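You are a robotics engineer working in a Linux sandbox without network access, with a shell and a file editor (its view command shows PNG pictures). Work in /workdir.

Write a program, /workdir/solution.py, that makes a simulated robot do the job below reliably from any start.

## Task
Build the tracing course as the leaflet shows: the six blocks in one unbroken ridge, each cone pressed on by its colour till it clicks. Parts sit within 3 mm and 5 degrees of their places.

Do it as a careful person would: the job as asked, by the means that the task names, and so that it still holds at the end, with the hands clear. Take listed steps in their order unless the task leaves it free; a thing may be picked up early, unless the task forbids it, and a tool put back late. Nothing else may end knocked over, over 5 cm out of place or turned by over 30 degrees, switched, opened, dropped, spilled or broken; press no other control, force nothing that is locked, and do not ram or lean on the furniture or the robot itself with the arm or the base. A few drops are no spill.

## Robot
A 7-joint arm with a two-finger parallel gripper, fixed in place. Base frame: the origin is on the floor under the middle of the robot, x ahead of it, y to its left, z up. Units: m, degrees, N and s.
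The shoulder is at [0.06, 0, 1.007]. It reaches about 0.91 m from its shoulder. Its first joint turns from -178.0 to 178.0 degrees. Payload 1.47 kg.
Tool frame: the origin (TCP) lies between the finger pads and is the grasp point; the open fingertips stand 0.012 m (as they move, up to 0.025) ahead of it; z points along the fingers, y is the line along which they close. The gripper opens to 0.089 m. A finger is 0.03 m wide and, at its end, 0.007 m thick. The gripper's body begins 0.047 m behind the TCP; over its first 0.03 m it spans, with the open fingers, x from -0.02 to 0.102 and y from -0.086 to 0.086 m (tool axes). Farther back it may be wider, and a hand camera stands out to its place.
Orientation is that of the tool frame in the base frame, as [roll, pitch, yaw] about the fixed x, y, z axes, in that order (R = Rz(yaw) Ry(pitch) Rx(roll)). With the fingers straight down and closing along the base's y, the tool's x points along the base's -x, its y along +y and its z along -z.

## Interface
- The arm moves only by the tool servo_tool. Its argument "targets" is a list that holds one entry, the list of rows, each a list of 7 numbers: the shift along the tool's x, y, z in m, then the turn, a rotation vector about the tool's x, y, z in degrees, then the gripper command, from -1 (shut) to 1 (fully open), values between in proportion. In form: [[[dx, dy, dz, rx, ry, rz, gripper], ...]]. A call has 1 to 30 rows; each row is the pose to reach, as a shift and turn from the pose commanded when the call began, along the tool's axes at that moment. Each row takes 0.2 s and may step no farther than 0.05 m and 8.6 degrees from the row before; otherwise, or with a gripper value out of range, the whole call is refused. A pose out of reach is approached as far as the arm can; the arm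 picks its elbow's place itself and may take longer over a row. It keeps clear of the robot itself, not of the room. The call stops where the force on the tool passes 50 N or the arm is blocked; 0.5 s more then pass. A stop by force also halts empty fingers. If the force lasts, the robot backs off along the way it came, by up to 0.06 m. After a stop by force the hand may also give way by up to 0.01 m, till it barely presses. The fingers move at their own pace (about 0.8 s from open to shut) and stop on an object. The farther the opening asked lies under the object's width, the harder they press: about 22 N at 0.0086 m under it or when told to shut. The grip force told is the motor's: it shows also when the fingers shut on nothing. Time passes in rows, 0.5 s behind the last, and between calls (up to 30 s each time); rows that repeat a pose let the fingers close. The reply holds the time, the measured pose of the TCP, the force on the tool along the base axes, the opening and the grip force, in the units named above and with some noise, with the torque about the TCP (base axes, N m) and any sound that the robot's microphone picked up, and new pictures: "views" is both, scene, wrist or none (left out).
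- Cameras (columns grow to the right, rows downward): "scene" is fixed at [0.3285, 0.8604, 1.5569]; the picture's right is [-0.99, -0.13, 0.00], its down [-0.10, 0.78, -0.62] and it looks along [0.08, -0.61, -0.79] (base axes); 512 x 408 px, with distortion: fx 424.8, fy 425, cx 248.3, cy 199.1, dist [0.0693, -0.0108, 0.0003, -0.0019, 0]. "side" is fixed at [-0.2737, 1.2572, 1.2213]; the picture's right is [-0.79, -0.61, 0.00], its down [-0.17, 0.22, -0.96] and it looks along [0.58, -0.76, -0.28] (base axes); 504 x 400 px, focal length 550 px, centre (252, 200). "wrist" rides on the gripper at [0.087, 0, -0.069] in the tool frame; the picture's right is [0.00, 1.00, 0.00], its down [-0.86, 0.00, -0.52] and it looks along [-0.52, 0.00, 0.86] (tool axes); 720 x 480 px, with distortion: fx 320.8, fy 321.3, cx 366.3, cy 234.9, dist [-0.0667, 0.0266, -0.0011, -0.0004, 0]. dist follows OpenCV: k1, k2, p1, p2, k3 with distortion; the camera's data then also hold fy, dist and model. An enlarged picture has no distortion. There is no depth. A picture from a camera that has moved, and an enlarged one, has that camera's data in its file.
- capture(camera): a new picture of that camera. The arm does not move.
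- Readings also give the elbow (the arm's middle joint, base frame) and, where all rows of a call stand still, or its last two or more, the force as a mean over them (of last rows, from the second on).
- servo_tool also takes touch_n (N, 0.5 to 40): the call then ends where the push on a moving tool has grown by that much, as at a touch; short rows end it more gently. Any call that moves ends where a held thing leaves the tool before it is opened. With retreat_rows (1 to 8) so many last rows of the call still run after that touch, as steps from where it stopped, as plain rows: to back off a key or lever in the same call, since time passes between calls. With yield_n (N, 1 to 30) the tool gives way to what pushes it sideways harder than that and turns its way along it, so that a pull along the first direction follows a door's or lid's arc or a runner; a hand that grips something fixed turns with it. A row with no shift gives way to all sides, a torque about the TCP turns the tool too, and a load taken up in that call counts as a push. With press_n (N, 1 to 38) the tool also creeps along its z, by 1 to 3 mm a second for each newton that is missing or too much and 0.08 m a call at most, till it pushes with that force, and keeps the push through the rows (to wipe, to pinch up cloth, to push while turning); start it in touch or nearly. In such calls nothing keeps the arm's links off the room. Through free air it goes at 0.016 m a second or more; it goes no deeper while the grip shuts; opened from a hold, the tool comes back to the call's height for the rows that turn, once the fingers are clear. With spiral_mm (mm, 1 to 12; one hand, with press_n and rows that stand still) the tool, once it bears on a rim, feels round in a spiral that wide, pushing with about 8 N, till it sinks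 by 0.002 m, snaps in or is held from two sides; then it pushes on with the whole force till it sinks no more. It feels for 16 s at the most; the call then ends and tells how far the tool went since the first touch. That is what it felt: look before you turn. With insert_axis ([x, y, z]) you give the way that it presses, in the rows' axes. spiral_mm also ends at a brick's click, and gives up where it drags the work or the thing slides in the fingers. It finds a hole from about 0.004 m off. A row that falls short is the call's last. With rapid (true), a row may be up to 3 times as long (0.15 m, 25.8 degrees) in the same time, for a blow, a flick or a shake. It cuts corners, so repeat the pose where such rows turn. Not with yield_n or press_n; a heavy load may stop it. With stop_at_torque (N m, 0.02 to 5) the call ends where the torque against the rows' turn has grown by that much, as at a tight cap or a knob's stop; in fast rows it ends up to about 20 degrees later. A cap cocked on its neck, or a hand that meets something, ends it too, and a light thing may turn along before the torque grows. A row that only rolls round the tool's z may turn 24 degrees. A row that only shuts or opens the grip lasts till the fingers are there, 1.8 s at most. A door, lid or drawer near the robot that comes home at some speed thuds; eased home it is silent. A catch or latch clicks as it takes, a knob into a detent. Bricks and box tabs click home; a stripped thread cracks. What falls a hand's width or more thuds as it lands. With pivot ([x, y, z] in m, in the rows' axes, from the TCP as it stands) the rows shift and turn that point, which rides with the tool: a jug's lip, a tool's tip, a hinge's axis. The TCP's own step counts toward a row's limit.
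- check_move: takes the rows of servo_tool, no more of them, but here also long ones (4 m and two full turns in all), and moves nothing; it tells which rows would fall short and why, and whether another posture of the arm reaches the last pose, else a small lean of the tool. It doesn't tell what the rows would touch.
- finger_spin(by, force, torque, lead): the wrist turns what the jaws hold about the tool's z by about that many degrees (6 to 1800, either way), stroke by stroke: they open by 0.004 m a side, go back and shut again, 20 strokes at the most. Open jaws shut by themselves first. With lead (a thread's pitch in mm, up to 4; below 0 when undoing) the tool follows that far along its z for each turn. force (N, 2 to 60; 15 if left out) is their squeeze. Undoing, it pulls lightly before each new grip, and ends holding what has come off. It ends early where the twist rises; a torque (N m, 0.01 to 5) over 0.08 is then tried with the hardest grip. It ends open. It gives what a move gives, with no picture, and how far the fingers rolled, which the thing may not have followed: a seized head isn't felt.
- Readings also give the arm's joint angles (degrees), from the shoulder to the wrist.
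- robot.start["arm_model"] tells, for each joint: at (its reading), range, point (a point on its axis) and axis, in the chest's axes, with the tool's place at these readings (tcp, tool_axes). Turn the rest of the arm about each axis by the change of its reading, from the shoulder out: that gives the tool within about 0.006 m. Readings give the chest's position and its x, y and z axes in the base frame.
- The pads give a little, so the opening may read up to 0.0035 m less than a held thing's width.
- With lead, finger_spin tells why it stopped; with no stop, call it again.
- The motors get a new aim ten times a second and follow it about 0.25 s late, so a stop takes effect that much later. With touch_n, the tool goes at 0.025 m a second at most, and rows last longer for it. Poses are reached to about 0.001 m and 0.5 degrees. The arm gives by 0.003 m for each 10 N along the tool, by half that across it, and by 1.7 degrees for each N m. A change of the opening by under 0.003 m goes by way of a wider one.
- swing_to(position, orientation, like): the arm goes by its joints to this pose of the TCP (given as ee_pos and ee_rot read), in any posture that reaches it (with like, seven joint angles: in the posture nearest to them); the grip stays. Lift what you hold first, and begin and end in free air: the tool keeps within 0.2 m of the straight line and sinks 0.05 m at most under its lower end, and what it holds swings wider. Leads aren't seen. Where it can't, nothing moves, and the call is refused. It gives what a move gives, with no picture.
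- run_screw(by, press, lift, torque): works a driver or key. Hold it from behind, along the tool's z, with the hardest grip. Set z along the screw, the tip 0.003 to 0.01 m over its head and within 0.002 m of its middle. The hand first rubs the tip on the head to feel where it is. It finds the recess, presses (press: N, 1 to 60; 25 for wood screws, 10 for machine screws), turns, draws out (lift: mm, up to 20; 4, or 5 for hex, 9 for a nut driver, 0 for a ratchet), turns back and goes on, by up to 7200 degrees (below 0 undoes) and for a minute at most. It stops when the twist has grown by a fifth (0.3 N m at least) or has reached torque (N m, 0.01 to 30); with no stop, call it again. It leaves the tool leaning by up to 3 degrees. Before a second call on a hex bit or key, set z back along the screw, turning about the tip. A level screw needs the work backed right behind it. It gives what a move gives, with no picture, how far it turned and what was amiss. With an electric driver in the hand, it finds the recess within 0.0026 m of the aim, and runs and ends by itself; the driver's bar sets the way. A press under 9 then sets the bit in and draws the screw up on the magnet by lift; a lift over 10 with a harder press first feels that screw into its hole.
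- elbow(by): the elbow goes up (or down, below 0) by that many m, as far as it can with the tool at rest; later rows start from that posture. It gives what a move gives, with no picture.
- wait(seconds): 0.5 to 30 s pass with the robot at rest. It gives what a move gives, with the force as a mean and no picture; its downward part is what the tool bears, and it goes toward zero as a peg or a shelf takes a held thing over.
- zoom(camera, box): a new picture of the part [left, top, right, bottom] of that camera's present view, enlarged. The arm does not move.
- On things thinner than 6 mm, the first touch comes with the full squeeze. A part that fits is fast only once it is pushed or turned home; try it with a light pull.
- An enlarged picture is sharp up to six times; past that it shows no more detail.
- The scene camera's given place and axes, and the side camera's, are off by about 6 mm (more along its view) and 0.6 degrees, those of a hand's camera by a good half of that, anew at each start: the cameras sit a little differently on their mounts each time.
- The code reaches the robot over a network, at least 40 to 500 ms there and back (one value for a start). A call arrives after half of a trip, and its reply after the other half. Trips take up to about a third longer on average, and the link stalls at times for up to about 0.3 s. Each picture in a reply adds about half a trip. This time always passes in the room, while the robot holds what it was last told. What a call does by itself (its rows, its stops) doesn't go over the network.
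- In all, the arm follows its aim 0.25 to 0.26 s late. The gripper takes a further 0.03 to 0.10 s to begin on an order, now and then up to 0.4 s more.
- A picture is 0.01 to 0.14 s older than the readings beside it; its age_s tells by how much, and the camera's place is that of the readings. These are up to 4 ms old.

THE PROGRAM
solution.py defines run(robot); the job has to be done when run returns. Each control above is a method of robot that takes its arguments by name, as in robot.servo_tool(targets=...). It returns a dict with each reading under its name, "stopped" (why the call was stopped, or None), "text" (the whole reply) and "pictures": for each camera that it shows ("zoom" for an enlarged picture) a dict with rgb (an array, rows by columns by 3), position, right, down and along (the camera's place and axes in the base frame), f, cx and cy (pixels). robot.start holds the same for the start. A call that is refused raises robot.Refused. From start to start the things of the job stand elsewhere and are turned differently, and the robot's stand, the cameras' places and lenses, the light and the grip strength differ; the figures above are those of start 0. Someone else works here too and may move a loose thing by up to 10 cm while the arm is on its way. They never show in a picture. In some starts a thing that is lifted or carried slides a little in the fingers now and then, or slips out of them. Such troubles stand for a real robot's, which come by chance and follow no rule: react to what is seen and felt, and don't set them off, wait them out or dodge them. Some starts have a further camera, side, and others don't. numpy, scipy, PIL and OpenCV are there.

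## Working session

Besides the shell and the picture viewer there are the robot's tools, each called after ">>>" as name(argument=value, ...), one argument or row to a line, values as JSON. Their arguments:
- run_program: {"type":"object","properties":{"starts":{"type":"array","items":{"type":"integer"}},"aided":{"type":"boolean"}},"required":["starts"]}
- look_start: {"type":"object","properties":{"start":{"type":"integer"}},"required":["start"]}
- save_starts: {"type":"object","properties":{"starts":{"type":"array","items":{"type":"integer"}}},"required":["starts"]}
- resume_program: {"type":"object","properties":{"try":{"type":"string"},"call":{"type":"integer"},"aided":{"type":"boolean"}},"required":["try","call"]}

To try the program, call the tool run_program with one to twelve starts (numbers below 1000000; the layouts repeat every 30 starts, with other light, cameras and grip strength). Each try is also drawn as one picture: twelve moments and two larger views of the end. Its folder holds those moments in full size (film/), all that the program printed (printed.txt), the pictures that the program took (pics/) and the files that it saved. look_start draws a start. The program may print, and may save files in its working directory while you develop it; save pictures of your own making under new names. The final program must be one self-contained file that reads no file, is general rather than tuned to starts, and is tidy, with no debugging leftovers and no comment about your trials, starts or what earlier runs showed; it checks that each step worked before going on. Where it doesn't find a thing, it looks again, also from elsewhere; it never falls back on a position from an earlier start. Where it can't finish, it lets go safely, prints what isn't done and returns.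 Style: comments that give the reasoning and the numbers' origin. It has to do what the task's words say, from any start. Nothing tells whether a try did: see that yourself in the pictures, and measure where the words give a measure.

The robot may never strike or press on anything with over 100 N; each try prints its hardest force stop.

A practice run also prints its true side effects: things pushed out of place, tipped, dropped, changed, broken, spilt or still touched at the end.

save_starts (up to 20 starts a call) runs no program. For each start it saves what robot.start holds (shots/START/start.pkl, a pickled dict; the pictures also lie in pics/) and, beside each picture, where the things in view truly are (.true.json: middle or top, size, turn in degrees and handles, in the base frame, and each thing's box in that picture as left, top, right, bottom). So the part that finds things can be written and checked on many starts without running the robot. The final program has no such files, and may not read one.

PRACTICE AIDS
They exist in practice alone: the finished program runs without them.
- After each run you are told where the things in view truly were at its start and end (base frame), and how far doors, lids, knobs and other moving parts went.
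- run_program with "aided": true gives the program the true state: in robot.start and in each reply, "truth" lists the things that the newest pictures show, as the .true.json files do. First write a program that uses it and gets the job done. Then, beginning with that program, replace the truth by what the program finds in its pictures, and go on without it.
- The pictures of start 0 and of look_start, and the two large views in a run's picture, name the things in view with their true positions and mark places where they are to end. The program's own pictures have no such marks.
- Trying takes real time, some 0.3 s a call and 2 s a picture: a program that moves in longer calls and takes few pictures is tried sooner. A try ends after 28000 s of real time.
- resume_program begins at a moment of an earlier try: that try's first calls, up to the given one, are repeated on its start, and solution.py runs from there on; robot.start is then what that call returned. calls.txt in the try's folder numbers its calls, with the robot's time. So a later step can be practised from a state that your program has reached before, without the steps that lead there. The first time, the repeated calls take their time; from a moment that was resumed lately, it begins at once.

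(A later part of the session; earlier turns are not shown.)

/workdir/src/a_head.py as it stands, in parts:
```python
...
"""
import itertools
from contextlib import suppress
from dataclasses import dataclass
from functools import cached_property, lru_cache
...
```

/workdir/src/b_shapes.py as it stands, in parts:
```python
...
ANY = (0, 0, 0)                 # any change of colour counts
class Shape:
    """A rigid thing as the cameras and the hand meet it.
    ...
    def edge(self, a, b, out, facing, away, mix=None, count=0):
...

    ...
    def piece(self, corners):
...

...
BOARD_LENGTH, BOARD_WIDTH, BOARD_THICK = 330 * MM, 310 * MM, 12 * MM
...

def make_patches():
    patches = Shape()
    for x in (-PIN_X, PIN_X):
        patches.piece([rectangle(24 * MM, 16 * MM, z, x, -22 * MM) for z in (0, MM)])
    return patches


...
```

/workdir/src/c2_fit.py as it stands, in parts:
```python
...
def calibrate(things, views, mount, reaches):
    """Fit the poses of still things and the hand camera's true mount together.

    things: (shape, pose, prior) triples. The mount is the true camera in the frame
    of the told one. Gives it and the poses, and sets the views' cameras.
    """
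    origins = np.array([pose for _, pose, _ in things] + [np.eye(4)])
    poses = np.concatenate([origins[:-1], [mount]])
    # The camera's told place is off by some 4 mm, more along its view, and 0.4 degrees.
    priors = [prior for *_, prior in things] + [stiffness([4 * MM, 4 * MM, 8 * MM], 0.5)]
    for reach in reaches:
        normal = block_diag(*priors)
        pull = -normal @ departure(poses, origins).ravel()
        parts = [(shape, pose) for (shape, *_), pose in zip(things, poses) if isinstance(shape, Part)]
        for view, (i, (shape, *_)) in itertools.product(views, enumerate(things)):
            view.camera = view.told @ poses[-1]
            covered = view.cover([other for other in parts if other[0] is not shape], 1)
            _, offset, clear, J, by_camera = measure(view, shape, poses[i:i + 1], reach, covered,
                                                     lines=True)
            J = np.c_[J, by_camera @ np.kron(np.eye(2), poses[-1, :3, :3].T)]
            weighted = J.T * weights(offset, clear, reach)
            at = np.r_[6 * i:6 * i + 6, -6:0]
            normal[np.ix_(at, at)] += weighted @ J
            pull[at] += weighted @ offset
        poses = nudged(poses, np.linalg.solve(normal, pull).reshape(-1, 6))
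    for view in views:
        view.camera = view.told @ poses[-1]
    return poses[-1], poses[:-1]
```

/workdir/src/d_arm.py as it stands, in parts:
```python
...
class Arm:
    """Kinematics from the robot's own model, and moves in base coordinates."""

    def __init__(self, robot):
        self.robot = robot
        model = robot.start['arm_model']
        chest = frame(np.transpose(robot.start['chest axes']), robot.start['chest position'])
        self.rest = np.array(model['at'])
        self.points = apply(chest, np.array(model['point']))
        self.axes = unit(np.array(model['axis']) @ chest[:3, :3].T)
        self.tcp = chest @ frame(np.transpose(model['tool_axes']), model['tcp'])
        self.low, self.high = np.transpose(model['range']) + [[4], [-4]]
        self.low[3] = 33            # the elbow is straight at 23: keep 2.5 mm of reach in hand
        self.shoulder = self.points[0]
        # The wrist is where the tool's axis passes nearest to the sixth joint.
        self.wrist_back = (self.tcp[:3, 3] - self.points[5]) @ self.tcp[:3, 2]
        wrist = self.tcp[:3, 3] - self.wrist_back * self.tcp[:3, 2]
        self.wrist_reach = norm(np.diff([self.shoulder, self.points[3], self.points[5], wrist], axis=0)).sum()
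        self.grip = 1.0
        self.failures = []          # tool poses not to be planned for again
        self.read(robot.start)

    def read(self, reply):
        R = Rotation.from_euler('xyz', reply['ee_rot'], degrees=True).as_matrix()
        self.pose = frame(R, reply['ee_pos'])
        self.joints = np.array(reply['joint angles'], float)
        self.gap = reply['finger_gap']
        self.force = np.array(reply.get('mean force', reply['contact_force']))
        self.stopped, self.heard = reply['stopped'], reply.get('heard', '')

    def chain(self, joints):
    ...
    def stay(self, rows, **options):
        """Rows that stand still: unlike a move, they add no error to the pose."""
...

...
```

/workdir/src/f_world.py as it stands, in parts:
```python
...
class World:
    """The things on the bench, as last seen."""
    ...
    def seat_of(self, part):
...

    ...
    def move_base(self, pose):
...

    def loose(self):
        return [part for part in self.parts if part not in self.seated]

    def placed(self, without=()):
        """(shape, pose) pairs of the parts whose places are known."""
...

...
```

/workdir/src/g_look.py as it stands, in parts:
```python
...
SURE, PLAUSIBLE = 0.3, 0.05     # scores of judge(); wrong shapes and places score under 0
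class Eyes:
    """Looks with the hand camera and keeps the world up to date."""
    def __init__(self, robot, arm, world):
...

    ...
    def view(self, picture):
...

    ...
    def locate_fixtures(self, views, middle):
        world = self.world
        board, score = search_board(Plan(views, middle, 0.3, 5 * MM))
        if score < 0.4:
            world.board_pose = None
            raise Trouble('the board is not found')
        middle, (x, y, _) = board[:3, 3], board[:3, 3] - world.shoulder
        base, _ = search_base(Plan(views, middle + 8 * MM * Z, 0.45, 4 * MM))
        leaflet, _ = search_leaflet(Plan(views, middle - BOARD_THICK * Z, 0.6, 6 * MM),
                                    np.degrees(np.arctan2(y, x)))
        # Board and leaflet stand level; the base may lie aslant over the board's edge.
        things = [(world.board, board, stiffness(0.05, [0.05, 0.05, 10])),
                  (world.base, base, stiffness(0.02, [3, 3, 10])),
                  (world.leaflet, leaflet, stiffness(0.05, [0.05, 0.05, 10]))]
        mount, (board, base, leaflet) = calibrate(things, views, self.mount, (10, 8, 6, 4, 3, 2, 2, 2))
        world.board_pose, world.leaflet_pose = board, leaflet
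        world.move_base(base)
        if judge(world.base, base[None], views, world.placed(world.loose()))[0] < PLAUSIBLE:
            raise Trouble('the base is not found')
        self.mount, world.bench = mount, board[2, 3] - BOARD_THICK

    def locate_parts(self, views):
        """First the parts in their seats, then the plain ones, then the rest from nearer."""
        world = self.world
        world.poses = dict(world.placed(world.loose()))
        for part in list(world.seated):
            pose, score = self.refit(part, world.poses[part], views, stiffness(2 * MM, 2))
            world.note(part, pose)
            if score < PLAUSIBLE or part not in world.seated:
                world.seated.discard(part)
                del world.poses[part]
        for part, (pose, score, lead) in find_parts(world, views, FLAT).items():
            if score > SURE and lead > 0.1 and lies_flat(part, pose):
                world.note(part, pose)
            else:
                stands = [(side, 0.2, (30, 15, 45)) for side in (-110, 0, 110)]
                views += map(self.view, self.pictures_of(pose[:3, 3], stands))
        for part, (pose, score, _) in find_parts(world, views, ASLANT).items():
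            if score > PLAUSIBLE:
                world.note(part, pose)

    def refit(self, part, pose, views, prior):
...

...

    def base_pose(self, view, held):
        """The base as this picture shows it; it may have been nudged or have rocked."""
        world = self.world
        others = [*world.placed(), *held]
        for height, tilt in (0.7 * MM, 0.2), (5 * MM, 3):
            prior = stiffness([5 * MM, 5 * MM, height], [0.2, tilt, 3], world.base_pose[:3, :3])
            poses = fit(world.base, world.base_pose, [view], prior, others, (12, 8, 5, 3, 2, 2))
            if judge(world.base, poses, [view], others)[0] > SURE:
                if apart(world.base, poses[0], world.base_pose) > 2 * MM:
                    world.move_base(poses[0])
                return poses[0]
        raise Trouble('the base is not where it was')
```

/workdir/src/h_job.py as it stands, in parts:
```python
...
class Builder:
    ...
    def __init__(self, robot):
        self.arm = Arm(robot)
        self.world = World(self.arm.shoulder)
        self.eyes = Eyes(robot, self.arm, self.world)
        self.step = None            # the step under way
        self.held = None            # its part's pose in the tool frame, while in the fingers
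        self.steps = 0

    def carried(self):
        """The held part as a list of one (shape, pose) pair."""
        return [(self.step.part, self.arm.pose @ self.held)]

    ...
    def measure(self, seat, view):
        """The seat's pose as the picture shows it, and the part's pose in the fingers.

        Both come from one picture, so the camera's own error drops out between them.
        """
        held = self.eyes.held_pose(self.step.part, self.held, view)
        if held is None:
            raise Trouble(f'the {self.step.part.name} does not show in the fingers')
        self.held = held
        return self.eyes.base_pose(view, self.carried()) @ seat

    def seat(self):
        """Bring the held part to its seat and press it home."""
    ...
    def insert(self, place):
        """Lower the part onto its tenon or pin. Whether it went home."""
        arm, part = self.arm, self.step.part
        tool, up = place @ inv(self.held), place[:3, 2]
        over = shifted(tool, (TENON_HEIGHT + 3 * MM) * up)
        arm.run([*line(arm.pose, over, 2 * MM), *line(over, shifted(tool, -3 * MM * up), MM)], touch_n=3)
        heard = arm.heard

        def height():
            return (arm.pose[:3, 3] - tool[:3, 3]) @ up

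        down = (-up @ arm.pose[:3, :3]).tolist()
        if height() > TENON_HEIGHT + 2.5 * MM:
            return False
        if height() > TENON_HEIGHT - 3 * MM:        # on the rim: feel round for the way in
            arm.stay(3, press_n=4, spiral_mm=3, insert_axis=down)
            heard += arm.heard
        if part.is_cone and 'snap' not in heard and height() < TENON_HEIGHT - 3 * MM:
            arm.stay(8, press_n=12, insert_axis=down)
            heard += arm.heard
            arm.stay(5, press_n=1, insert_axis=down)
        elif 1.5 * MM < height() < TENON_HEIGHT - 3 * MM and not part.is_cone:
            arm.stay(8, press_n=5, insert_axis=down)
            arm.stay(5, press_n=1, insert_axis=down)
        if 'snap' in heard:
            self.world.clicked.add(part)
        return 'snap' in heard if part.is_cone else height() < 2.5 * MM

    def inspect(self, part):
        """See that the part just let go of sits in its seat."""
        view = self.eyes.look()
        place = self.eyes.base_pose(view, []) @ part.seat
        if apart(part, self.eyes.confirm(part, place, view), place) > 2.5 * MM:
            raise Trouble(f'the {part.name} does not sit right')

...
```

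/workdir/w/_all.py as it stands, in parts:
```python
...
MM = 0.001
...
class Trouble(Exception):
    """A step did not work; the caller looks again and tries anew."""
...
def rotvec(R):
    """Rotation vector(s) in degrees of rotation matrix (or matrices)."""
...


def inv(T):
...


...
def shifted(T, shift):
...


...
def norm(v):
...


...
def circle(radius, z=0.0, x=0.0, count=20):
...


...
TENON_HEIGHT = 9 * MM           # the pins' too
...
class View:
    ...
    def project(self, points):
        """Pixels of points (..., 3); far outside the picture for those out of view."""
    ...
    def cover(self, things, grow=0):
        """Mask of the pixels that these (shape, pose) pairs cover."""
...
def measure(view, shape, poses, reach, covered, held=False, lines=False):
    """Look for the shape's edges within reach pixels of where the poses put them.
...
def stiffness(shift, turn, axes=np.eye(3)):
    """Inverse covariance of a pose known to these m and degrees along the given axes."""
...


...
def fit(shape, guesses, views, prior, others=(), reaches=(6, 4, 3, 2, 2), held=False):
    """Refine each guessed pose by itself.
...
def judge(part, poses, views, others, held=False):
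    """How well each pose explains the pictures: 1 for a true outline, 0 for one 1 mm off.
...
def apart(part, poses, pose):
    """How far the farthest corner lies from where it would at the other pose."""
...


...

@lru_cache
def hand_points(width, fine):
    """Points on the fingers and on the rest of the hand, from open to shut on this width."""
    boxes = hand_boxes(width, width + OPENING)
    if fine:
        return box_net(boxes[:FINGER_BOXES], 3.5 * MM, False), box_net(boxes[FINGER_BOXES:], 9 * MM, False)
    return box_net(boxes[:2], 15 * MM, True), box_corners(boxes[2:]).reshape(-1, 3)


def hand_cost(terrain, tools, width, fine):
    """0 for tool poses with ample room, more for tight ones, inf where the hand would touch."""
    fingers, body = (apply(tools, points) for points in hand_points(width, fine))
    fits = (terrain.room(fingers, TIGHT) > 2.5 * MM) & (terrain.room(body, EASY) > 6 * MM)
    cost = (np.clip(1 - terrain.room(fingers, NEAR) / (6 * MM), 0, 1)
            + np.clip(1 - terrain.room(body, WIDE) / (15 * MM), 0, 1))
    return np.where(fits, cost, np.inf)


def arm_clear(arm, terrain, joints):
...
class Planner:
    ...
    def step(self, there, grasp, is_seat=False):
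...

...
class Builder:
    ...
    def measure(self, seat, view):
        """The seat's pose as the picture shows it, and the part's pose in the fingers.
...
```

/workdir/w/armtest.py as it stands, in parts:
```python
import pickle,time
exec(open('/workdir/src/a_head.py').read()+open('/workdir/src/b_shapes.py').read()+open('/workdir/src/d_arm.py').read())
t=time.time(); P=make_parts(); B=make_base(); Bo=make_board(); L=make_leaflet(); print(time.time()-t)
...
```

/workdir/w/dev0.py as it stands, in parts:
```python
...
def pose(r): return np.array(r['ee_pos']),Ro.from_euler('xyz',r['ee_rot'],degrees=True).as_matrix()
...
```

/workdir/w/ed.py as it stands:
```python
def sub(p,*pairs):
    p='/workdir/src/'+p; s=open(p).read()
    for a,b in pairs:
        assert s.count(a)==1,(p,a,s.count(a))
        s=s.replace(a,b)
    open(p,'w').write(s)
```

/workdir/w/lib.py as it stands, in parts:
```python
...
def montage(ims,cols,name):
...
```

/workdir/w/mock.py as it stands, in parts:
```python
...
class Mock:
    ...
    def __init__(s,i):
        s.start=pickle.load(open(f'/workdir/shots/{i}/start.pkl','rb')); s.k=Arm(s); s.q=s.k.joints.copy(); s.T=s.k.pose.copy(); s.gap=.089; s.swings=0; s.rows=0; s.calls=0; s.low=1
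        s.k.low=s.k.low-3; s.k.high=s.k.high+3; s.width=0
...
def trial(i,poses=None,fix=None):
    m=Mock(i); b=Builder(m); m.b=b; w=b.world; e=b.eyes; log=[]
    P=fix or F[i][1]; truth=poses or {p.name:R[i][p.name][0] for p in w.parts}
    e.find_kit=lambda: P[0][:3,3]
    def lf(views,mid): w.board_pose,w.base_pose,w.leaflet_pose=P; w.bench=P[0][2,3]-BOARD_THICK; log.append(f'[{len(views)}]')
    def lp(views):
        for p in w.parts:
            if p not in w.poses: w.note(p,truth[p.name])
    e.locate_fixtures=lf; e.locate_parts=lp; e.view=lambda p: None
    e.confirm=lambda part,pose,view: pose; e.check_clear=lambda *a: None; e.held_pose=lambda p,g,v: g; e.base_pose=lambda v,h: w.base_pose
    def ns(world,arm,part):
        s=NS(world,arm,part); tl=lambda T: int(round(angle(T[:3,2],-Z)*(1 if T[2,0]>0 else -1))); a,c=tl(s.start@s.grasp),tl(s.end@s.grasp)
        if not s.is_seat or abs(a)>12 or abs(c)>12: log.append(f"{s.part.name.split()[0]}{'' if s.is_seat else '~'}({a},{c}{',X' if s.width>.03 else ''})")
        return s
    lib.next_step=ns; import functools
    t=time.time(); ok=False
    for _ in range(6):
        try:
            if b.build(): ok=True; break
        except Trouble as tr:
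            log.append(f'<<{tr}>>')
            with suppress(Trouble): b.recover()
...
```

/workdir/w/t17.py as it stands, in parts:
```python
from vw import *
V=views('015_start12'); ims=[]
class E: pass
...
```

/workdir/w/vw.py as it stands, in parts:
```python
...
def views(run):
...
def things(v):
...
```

View /workdir/w/m.png

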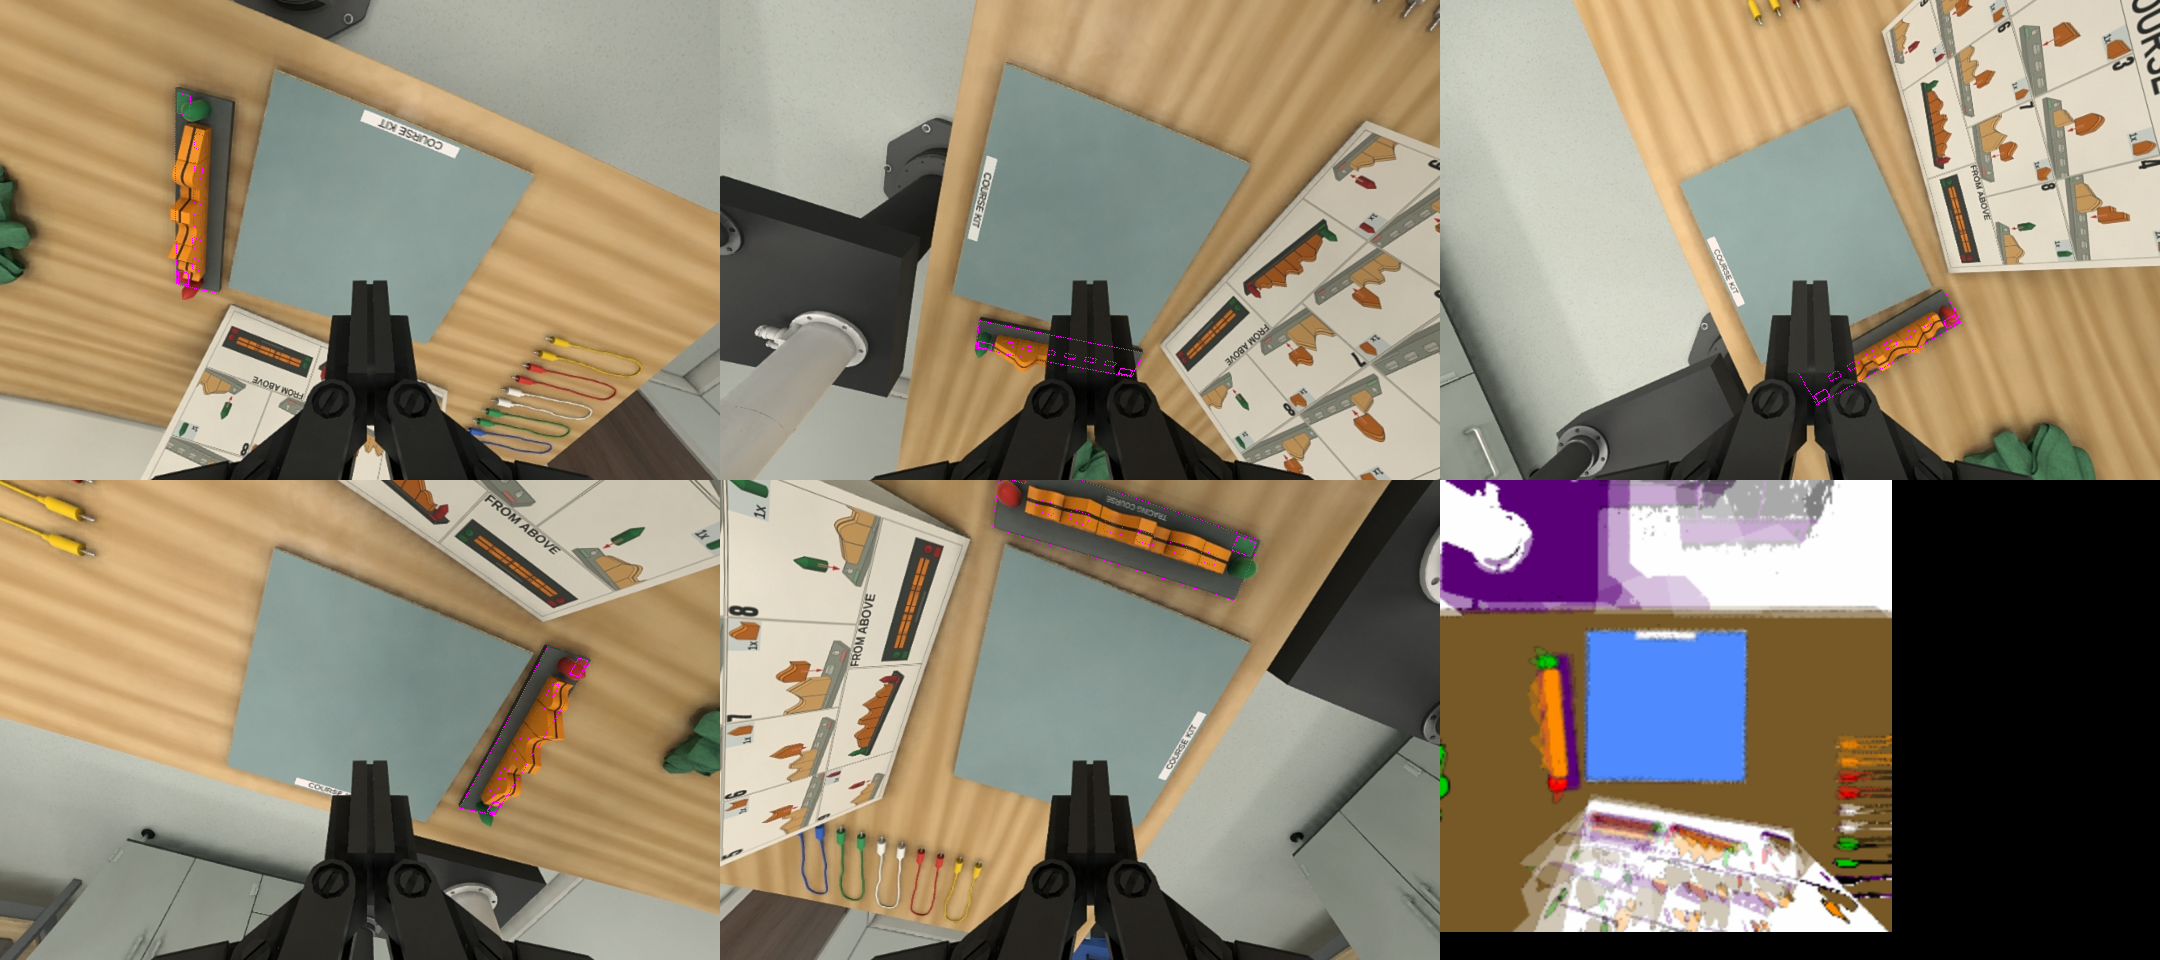

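```bash
cd /workdir/w && cat >> vw.py <<'E'
def edgeimg(v,shape,pose,others=(),held=False,scale=1.5,lines=False):
    """edges coloured: green good, yellow unclear, red off"""
    import lib
    got={}
    orig=v.project
    cov=np.float32(v.cover(others,1))
    calls=[]
    v.project=lambda p:(calls.append(p),orig(p))[1]
    which,off,clear,J,_=measure(v,shape,pose[None],4,cov,held,lines)
    del v.project
    P=calls[-1][:,0]-[1e-4,0,0]; px=v.project(P); miss=off/np.maximum(1,norm(J[:,:3])*MM)
    s=clear*(1-np.minimum(miss**2,4))-(1-clear)
    im=cv2.resize(np.uint8(np.clip(v.rgb/255,0,1)**.7*255),None,fx=scale,fy=scale,interpolation=cv2.INTER_CUBIC)
    for p,c,m in zip((px+.5)*scale-.5,clear,miss):
        col=(255,255,0) if c<.5 else (0,255,0) if abs(m)<.7 else (255,0,0) if m>0 else (0,0,255)
        cv2.circle(im,(int(round(p[0])),int(round(p[1]))),2,col,-1)
    return im
E
cat > t19.py <<'E'
from vw import *
ims=[]
for run,i in ('016_start2',26),('015_start12',18),('015_start12',25),('016_start0',39):
    v=views(run)[i]; T=things(v); b=T[-1][1]
    P=fit(BASE,b,[v],stiffness([5*MM,5*MM,.7*MM],[.2,.2,3],b[:3,:3]),T[:-1],(12,8,5,3,2,2))
    print(judge(BASE,P,[v],T[:-1])); ims.append(edgeimg(v,BASE,P[0],T[:-1],scale=1.3))
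montage(ims,2,'m.png')
E
python3 t19.py
```

```text
[0.2989]
[0.3966]
[0.3936]
[0.8894]
```

View /workdir/w/m.png

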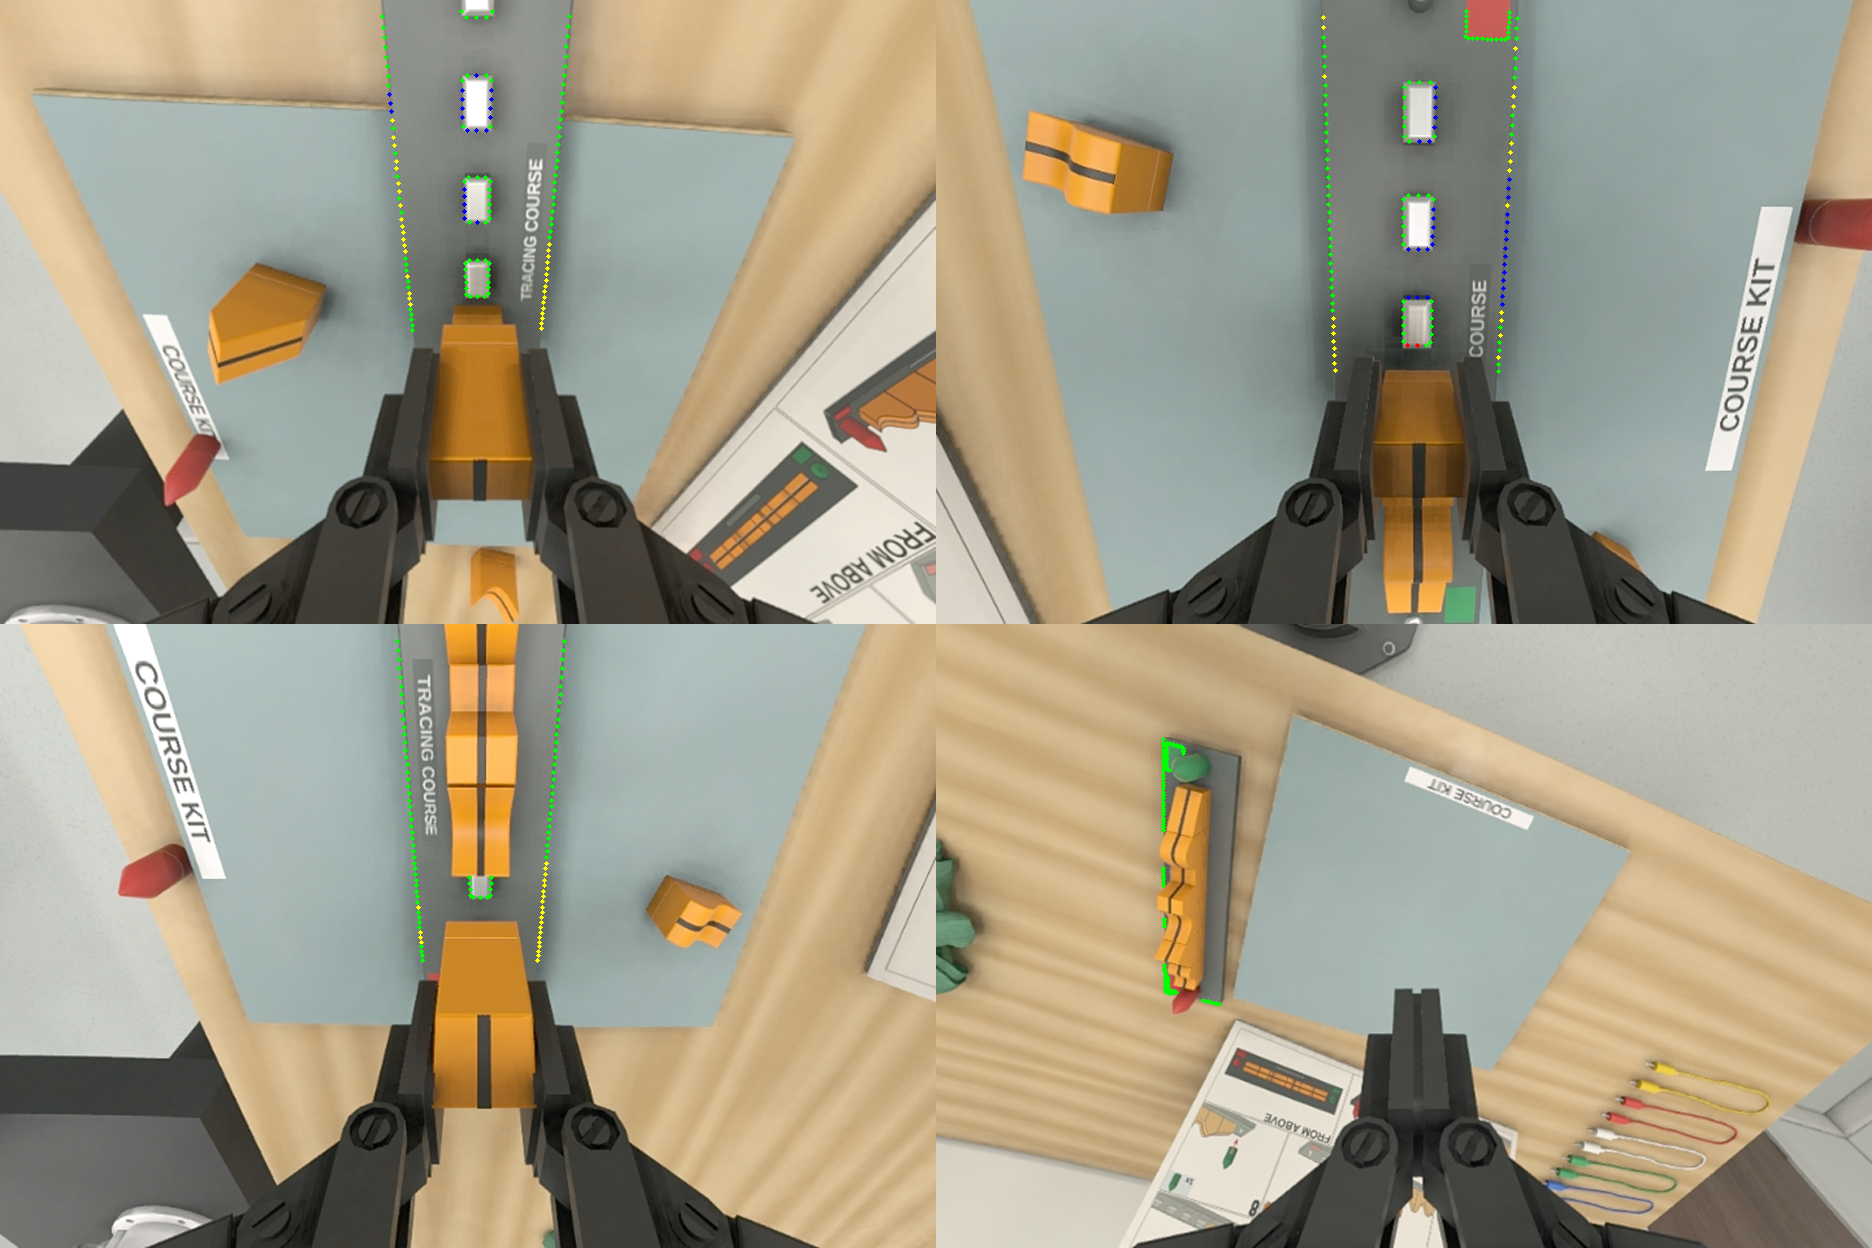

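```bash
cd /workdir/w && python3 - <<'E'
from ed import sub
sub('b_shapes.py',('''def make_patches():''','''@lru_cache
def make_course(base, parts):
    """The base with these parts in their seats, as one shape."""
    course = Shape()
    for shape, shift in [(base, 0), *((part, part.seat[:3, 3]) for part in parts)]:
        edges, stripes = shape.edges.copy(), shape.stripes.copy()
        edges[:, 0] += shift
        stripes[:, 0] += shift
        if shape is not base:
            edges[abs(edges[:, 1, 1]) > 0.99, 5] = ANY      # behind a cross edge is more orange
            stripes = stripes[abs(stripes[:, 1, 1]) < 0.5]  # and the line runs on
        course.edges = np.concatenate([course.edges, edges, stripes])
        for corners in shape.pieces:
            course.piece(corners + shift)
    return course


def make_patches():'''))
sub('f_world.py',('''    def loose(self):''','''    def course(self, without=()):
        return make_course(self.base, tuple(part for part in self.parts
                                            if part in self.seated and part not in without))

    def loose(self):'''))
sub('g_look.py',('''        # Board and leaflet stand level; the base may lie aslant over the board's edge.
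        things = [(world.board, board, stiffness(0.05, [0.05, 0.05, 10])),
                  (world.base, base, stiffness(0.02, [3, 3, 10])),
                  (world.leaflet, leaflet, stiffness(0.05, [0.05, 0.05, 10]))]
        mount, (board, base, leaflet) = calibrate(things, views, self.mount, (10, 8, 6, 4, 3, 2, 2, 2))
        world.board_pose, world.leaflet_pose = board, leaflet
        world.move_base(base)
        if judge(world.base, base[None], views, world.placed(world.loose()))[0] < PLAUSIBLE:
            raise Trouble('the base is not found')
        self.mount, world.bench = mount, board[2, 3] - BOARD_THICK
''','''        # Board and leaflet stand level; the base may lie aslant over the board's edge.
        level, aslant = stiffness(0.05, [0.05, 0.05, 10]), stiffness(0.02, [3, 3, 10])
        course, reaches = world.course(), (10, 8, 6, 4, 3, 2, 2, 2)
        if world.base_pose is not None:     # blocks on it mislead the search: try more guesses
            guesses = [world.base_pose, *shifted(base, np.outer([0, -12 * MM], Z))]
            guesses = fit(course, guesses, views, aslant, (), reaches)
            base = guesses[judge(course, guesses, views, ()).argmax()]
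        things = [(world.board, board, level), (course, base, aslant), (world.leaflet, leaflet, level)]
        mount, (board, base, leaflet) = calibrate(things, views, self.mount, reaches)
        if judge(course, base[None], views, ())[0] < PLAUSIBLE:
            raise Trouble('the base is not found')
        self.mount, world.bench = mount, board[2, 3] - BOARD_THICK
        world.board_pose, world.leaflet_pose = board, leaflet
        world.move_base(base)
'''),
('''    def base_pose(self, view, held):
        """The base as this picture shows it; it may have been nudged or have rocked."""
        world = self.world
        others = [*world.placed(), *held]
        for height, tilt in (0.7 * MM, 0.2), (5 * MM, 3):
            prior = stiffness([5 * MM, 5 * MM, height], [0.2, tilt, 3], world.base_pose[:3, :3])
            poses = fit(world.base, world.base_pose, [view], prior, others, (12, 8, 5, 3, 2, 2))
            if judge(world.base, poses, [view], others)[0] > SURE:
                if apart(world.base, poses[0], world.base_pose) > 2 * MM:
                    world.move_base(poses[0])
                return poses[0]
        raise Trouble('the base is not where it was')
''','''    def base_pose(self, view, part, pose):
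        """The base as this picture shows it behind the part that is being seated.

        It may have been nudged; it counts as rocked only if that fits clearly better.
        """
        world = self.world
        course, others = world.course([part]), [*world.placed([part, *world.seated]), (part, pose)]
        priors = [stiffness([5 * MM, 5 * MM, height], [0.2, tilt, 3], world.base_pose[:3, :3])
                  for height, tilt in ((0.7 * MM, 0.2), (5 * MM, 3))]
        poses = np.concatenate([fit(course, world.base_pose, [view], prior, others, (12, 8, 5, 3, 2, 2))
                                for prior in priors])
        scores = judge(course, poses, [view], others) - [0, 0.15]
        if scores.max() < PLAUSIBLE:
            raise Trouble('the base is not where it was')
        if apart(course, poses[scores.argmax()], world.base_pose) > 2 * MM:
            world.move_base(poses[scores.argmax()])
        return poses[scores.argmax()]
'''))
sub('h_job.py',("self.eyes.base_pose(view, self.carried()) @ seat","self.eyes.base_pose(view, self.step.part, self.arm.pose @ held) @ seat"),
("self.eyes.base_pose(view, []) @ part.seat","self.eyes.base_pose(view, part, self.world.seat_of(part)) @ part.seat"))
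sub('c2_fit.py',('''        parts = [(shape, pose) for (shape, *_), pose in zip(things, poses) if isinstance(shape, Part)]
''',''),('''            covered = view.cover([other for other in parts if other[0] is not shape], 1)
            _, offset, clear, J, by_camera = measure(view, shape, poses[i:i + 1], reach, covered,
                                                     lines=True)
''','''            _, offset, clear, J, by_camera = measure(view, shape, poses[i:i + 1], reach, view.cover(()))
'''))
E
sed -i 's/lambda r, s, view, held: _p(.   base/lambda r, s, view, part, pose: _p('"'"'   base/' dev_tail.py; sed -i 's/e.base_pose=lambda v,h:/e.base_pose=lambda v,h,p:/' mock.py
cat >> vw.py <<'E'
def eyes_at(v):
    """Eyes and World as they stood at this view"""
    w=World(np.array([.06,0,1.007])); w.board_pose,w.base_pose,w.leaflet_pose=v.d['fixtures']
    if w.board_pose is not None: w.bench=w.board_pose[2,3]-BOARD_THICK
    for p in w.parts:
        if p.name in v.d['poses']:
            w.poses[p]=v.d['poses'][p.name]
            if np.allclose(w.poses[p],w.seat_of(p)): w.seated.add(p); w.clicked.add(p)
    e=Eyes.__new__(Eyes); e.world=w; e.on_tool=v.d['on_tool']; e.mount=v.d['mount']; e.gains=v.d['gains']; e.oddities=[]
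    e.pictures_of=lambda *a: []
    return e,w,{p.name:p for p in w.parts}
def surveys(V):
    g={}
    for i,v in enumerate(V):
        if v.d['gap']<.005: g.setdefault(v.d['t'],[]).append(v)
    return [x for x in g.values() if len(x)>=4]
TN={'green cone':'start cone','red cone':'finish cone'}
E
cat > t20.py <<'E'
from vw import *
for run in sys.argv[1:]:
    V=views(run)
    for vs in surveys(V)[1:3]:
        e,w,P=eyes_at(vs[0]); b0=w.base_pose
        if not w.seated: continue
        t0=time.time(); e.locate_fixtures(vs,w.board_pose[:3,3])
        print(run,vs[0].d['t'],'judge %.2f'%judge(w.course(),w.base_pose[None],vs,())[0],((w.base_pose-b0)[:3,3]*1e3).round(1),rotvec(w.base_pose[:3,:3]@b0[:3,:3].T).round(1),'mount',((e.mount-vs[0].d['mount'])[:3,3]*1e3).round(1),'%.0fs'%(time.time()-t0))
        for name,off in ('true',0*Z),('up3',3*MM*Z),('up8',8*MM*Z):
            o=[]
            for p in w.parts:
                if p in w.seated:
                    s=shifted(w.seat_of(p),-off); T,sc=e.refit(p,s,vs,stiffness(1*MM,.7)); o.append('%.2f/%.1f'%(sc,apart(p,T,s)*1e3))
            print('   ',name,*o)
    o=[]
    for v in V:
        if v.d['held']:
            e,w,P=eyes_at(v); p=P[v.d['held'][0]]; T=v.tool@v.d['held'][1]
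            if norm(T[:2,3]-w.seat_of(p)[:2,3])<.012:
                b0=w.base_pose; b=e.base_pose(v,p,T); d=inv(b0)@b
                o.append('%.2f(%.1f,%.1f,%.1f)'%(judge(w.course(),b[None],[v],[(p,T)])[0],*((inv(b0@p.seat)@b@p.seat)[:3,3]*1e3)))
    print(*o)
E
export OMP_NUM_THREADS=1 OPENBLAS_NUM_THREADS=1; python3 t20.py 016_start0 016_start12 > o1.txt 2>&1 & python3 t20.py 016_start2 016_start7 > o2.txt 2>&1; wait; cat o1.txt o2.txt
```

```text
016_start0 463.9 judge 0.43 [-0.6 -1.  -0.8] [-0.1 -0.1  0. ] mount [0.2 0.7 0.4] 6s
    true 1.89/0.6 1.86/0.4 1.88/0.7 1.96/0.5 2.22/0.9 1.52/0.4 0.52/0.8 0.61/0.8
    up3 1.87/3.4 1.82/3.1 1.88/3.1 1.98/3.3 2.23/3.1 1.53/3.1 0.52/2.8 0.61/2.8
    up8 1.85/8.3 1.75/7.9 1.88/7.8 1.95/8.0 2.24/7.8 1.40/8.0 0.52/7.5 0.60/7.5
016_start0 495.8 judge 0.47 [-0.  -2.5  1.3] [ 9.7  2.1 -0.9] mount [-0.2  0.9 -0.3] 6s
    true 1.76/1.0 1.98/0.5 2.01/0.7 1.98/0.7 1.92/0.4 1.55/0.6 0.51/0.7 0.66/0.7
    up3 1.76/3.7 1.97/3.4 2.00/3.5 1.97/3.5 1.91/3.2 1.54/3.3 0.50/2.4 0.66/2.6
    up8 1.75/8.5 1.96/8.1 1.97/8.3 1.97/8.3 1.89/8.1 1.53/8.2 0.50/7.1 0.65/7.4
0.63(0.6,-1.4,-0.3) 0.63(0.4,-1.1,-0.5) 0.51(1.1,-1.0,0.0) 0.61(0.8,-0.9,-0.6) 0.84(1.0,-1.0,-0.5) 0.90(0.1,-0.8,-0.9) 0.64(0.7,-0.7,-0.3) 0.78(0.5,-0.6,-0.2) 0.67(0.8,-0.5,-0.0) 0.88(0.6,-0.5,-0.1) 0.85(-0.6,-1.1,-0.1) 0.90(-0.6,-1.1,-0.5) 0.54(-0.3,-0.3,0.2) 0.41(-1.8,-1.0,-0.1) 0.80(-0.4,-1.3,0.3) 0.76(-0.7,-1.1,-0.5)
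016_start12 392.5 judge 0.51 [ 0.5  0.4 -1.5] [-0.1 -0.3  0.1] mount [-1.4 -0.7  0.9] 6s
    true 1.94/0.4 2.08/0.5 1.68/0.6 2.18/0.6 2.03/0.4 1.35/0.4 0.66/1.0 0.79/0.8
    up3 1.93/3.3 2.08/3.3 1.71/3.4 2.17/3.4 2.03/2.9 1.35/3.2 0.67/2.1 0.79/2.1
    up8 1.93/8.2 2.08/8.2 1.68/8.1 2.16/8.2 2.03/7.8 1.35/8.1 0.65/6.6 0.79/6.8
0.46(-0.6,-0.2,-1.0) 0.54(-0.2,0.2,0.3) 0.53(-0.2,0.1,0.2) 0.60(-0.5,0.2,0.8) 0.56(0.4,-0.1,1.1) 0.57(0.5,-0.1,1.2) 0.52(0.1,0.1,1.5) 0.37(-0.1,-0.1,1.6) 0.68(0.0,0.3,2.3) 0.69(0.3,-0.0,0.9) 0.80(0.2,0.4,-0.7) 0.78(0.6,0.1,1.5) 0.74(0.0,-0.1,0.1) 0.72(-0.2,0.6,-0.1) 0.83(-0.5,0.2,0.3) 0.85(-0.0,-1.2,2.0) 0.81(-0.4,0.1,-0.5)
016_start2 143.6 judge 0.48 [-0.7  0.8  4.6] [ 1.2 -0.1 -0.1] mount [-1.2  0.2 -0.4] 4s
    true 1.63/0.5
    up3 1.63/3.3
    up8 1.63/8.2
016_start2 388.3 judge 0.54 [-0.5  0.1  2.1] [0.3 0.4 0.5] mount [ 0.1 -0.6  0.2] 4s
    true 1.83/0.3 1.77/0.4
    up3 1.82/3.1 1.76/3.2
    up8 1.82/8.0 1.78/8.1
0.29(-0.5,-1.6,-0.7) 0.29(-0.1,0.2,-1.0) 0.32(-0.0,-0.0,-1.8) 0.43(-0.3,0.1,0.5) 0.36(-0.3,-0.1,1.4) 0.28(0.0,-0.9,-1.1) 0.42(0.2,0.1,0.5) 0.44(0.1,-0.3,0.5) 0.67(-0.1,-0.5,1.5) 0.73(0.7,-0.5,0.6) 0.84(0.7,-0.7,0.3) 0.80(0.7,-0.8,1.2) 0.91(0.8,-0.7,0.0) 0.78(0.4,1.4,-0.1) 0.76(0.5,1.5,-0.5) 0.88(-0.2,-1.8,1.2) 0.87(0.1,-0.2,-0.0)
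016_start7 397.2 judge 0.57 [ 0.3  0.8 -1.2] [ 0.2 -0.   0.3] mount [-0.7 -0.2  0.6] 6s
    true 1.72/0.4 2.13/0.4 2.12/0.5 1.70/0.5 1.95/0.5 1.43/0.7 0.67/0.5 0.79/0.6
    up3 1.71/3.2 2.11/3.3 2.11/3.4 1.70/3.4 1.95/3.2 1.42/3.4 0.68/2.6 0.79/2.3
    up8 1.78/8.1 2.11/8.2 2.11/8.2 1.75/8.2 1.95/8.1 1.43/8.2 0.67/7.0 0.78/7.0
0.44(-0.5,0.4,-0.6) 0.48(-0.4,-0.0,0.1) 0.61(-0.1,-0.2,0.6) 0.63(-0.1,-0.1,0.8) 0.63(0.4,0.2,0.5) 0.70(0.2,0.2,0.2) 0.76(0.2,0.1,0.5) 0.89(0.3,0.1,0.5) 0.81(0.4,0.3,0.7) 0.90(0.3,0.1,0.6) 0.85(0.5,0.4,1.4) 0.91(0.5,0.3,0.9) 0.65(0.1,0.1,0.1) 0.70(0.2,-0.5,-0.6) 0.85(-0.0,-0.1,-0.1) 0.78(0.3,-0.2,-0.3)
```

```bash
cd /workdir/w && python3 - <<'E'
from ed import sub
sub('g_look.py',("for height, tilt in ((0.7 * MM, 0.2), (5 * MM, 3))]","for height, tilt in ((0.2 * MM, 0.05), (5 * MM, 3))]"),
("stiffness([5 * MM, 5 * MM, height], [0.2, tilt, 3]","stiffness([5 * MM, 5 * MM, height], [0.1, tilt, 3]"),
("views, stiffness(2 * MM, 2))","views, stiffness(MM, 0.7))"))
sub('d_arm.py',("    def __init__(self, robot):\n        self.robot = robot\n","    def __init__(self, robot, listener):\n        self.robot, self.listener = robot, listener\n"),
("        self.stopped, self.heard = reply['stopped'], reply.get('heard', '')\n","""        self.stopped = reply['stopped']
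        for sound in re.findall(r'\\w+', reply.get('heard') or ''):
            self.listener(sound)
"""),
("        self.force = np.array(reply.get('mean force', reply['contact_force']))\n",""))
sub('a_head.py',("import itertools\n","import itertools\nimport re\n"))
sub('h_job.py',("self.arm = Arm(robot)","self.arm = Arm(robot, self.hear)"),
('''    def carried(self):''','''    def hear(self, sound):
        """A cone snaps as it goes home and pops as it comes off: the one nearer the hand."""
        world = self.world
        if sound in ('snap', 'pop') and world.base_pose is not None:
            cone = min(world.parts[-2:], key=lambda part: norm((world.seat_of(part) - self.arm.pose)[:3, 3]))
            if sound == 'snap':
                world.clicked.add(cone)
            else:
                world.clicked.discard(cone)

    def carried(self):'''),
('''        heard = arm.heard

        def height():''','''
        def height():'''),
('''            arm.stay(3, press_n=4, spiral_mm=3, insert_axis=down)
            heard += arm.heard
        if part.is_cone and 'snap' not in heard and height() < TENON_HEIGHT - 3 * MM:
            arm.stay(8, press_n=12, insert_axis=down)
            heard += arm.heard
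            arm.stay(5, press_n=1, insert_axis=down)
        elif 1.5 * MM < height() < TENON_HEIGHT - 3 * MM and not part.is_cone:
            arm.stay(8, press_n=5, insert_axis=down)
            arm.stay(5, press_n=1, insert_axis=down)
        if 'snap' in heard:
            self.world.clicked.add(part)
        return 'snap' in heard if part.is_cone else height() < 2.5 * MM
''','''            arm.stay(3, press_n=4, spiral_mm=3, insert_axis=down)
        if not is_home(2 * MM) and height() < TENON_HEIGHT - 3 * MM:
            arm.stay(8, press_n=12 if part.is_cone else 5, insert_axis=down)
            arm.stay(5, press_n=1, insert_axis=down)
        return is_home(4 * MM)      # heights are known to 2 mm
'''),
('''        down = (-up''','''        def is_home(within):
            return part in self.world.clicked if part.is_cone else height() < within

        down = (-up'''))
E
sed -i 's/s.k=Arm(s)/s.k=Arm(s,lambda x:0)/; s/return s.rep(None,.snap.)/return s.rep(None,"snap" if o.get("press_n") else "")/' mock.py; cd ..; ./mk.sh dev
```

```text
1994 solution.py
```

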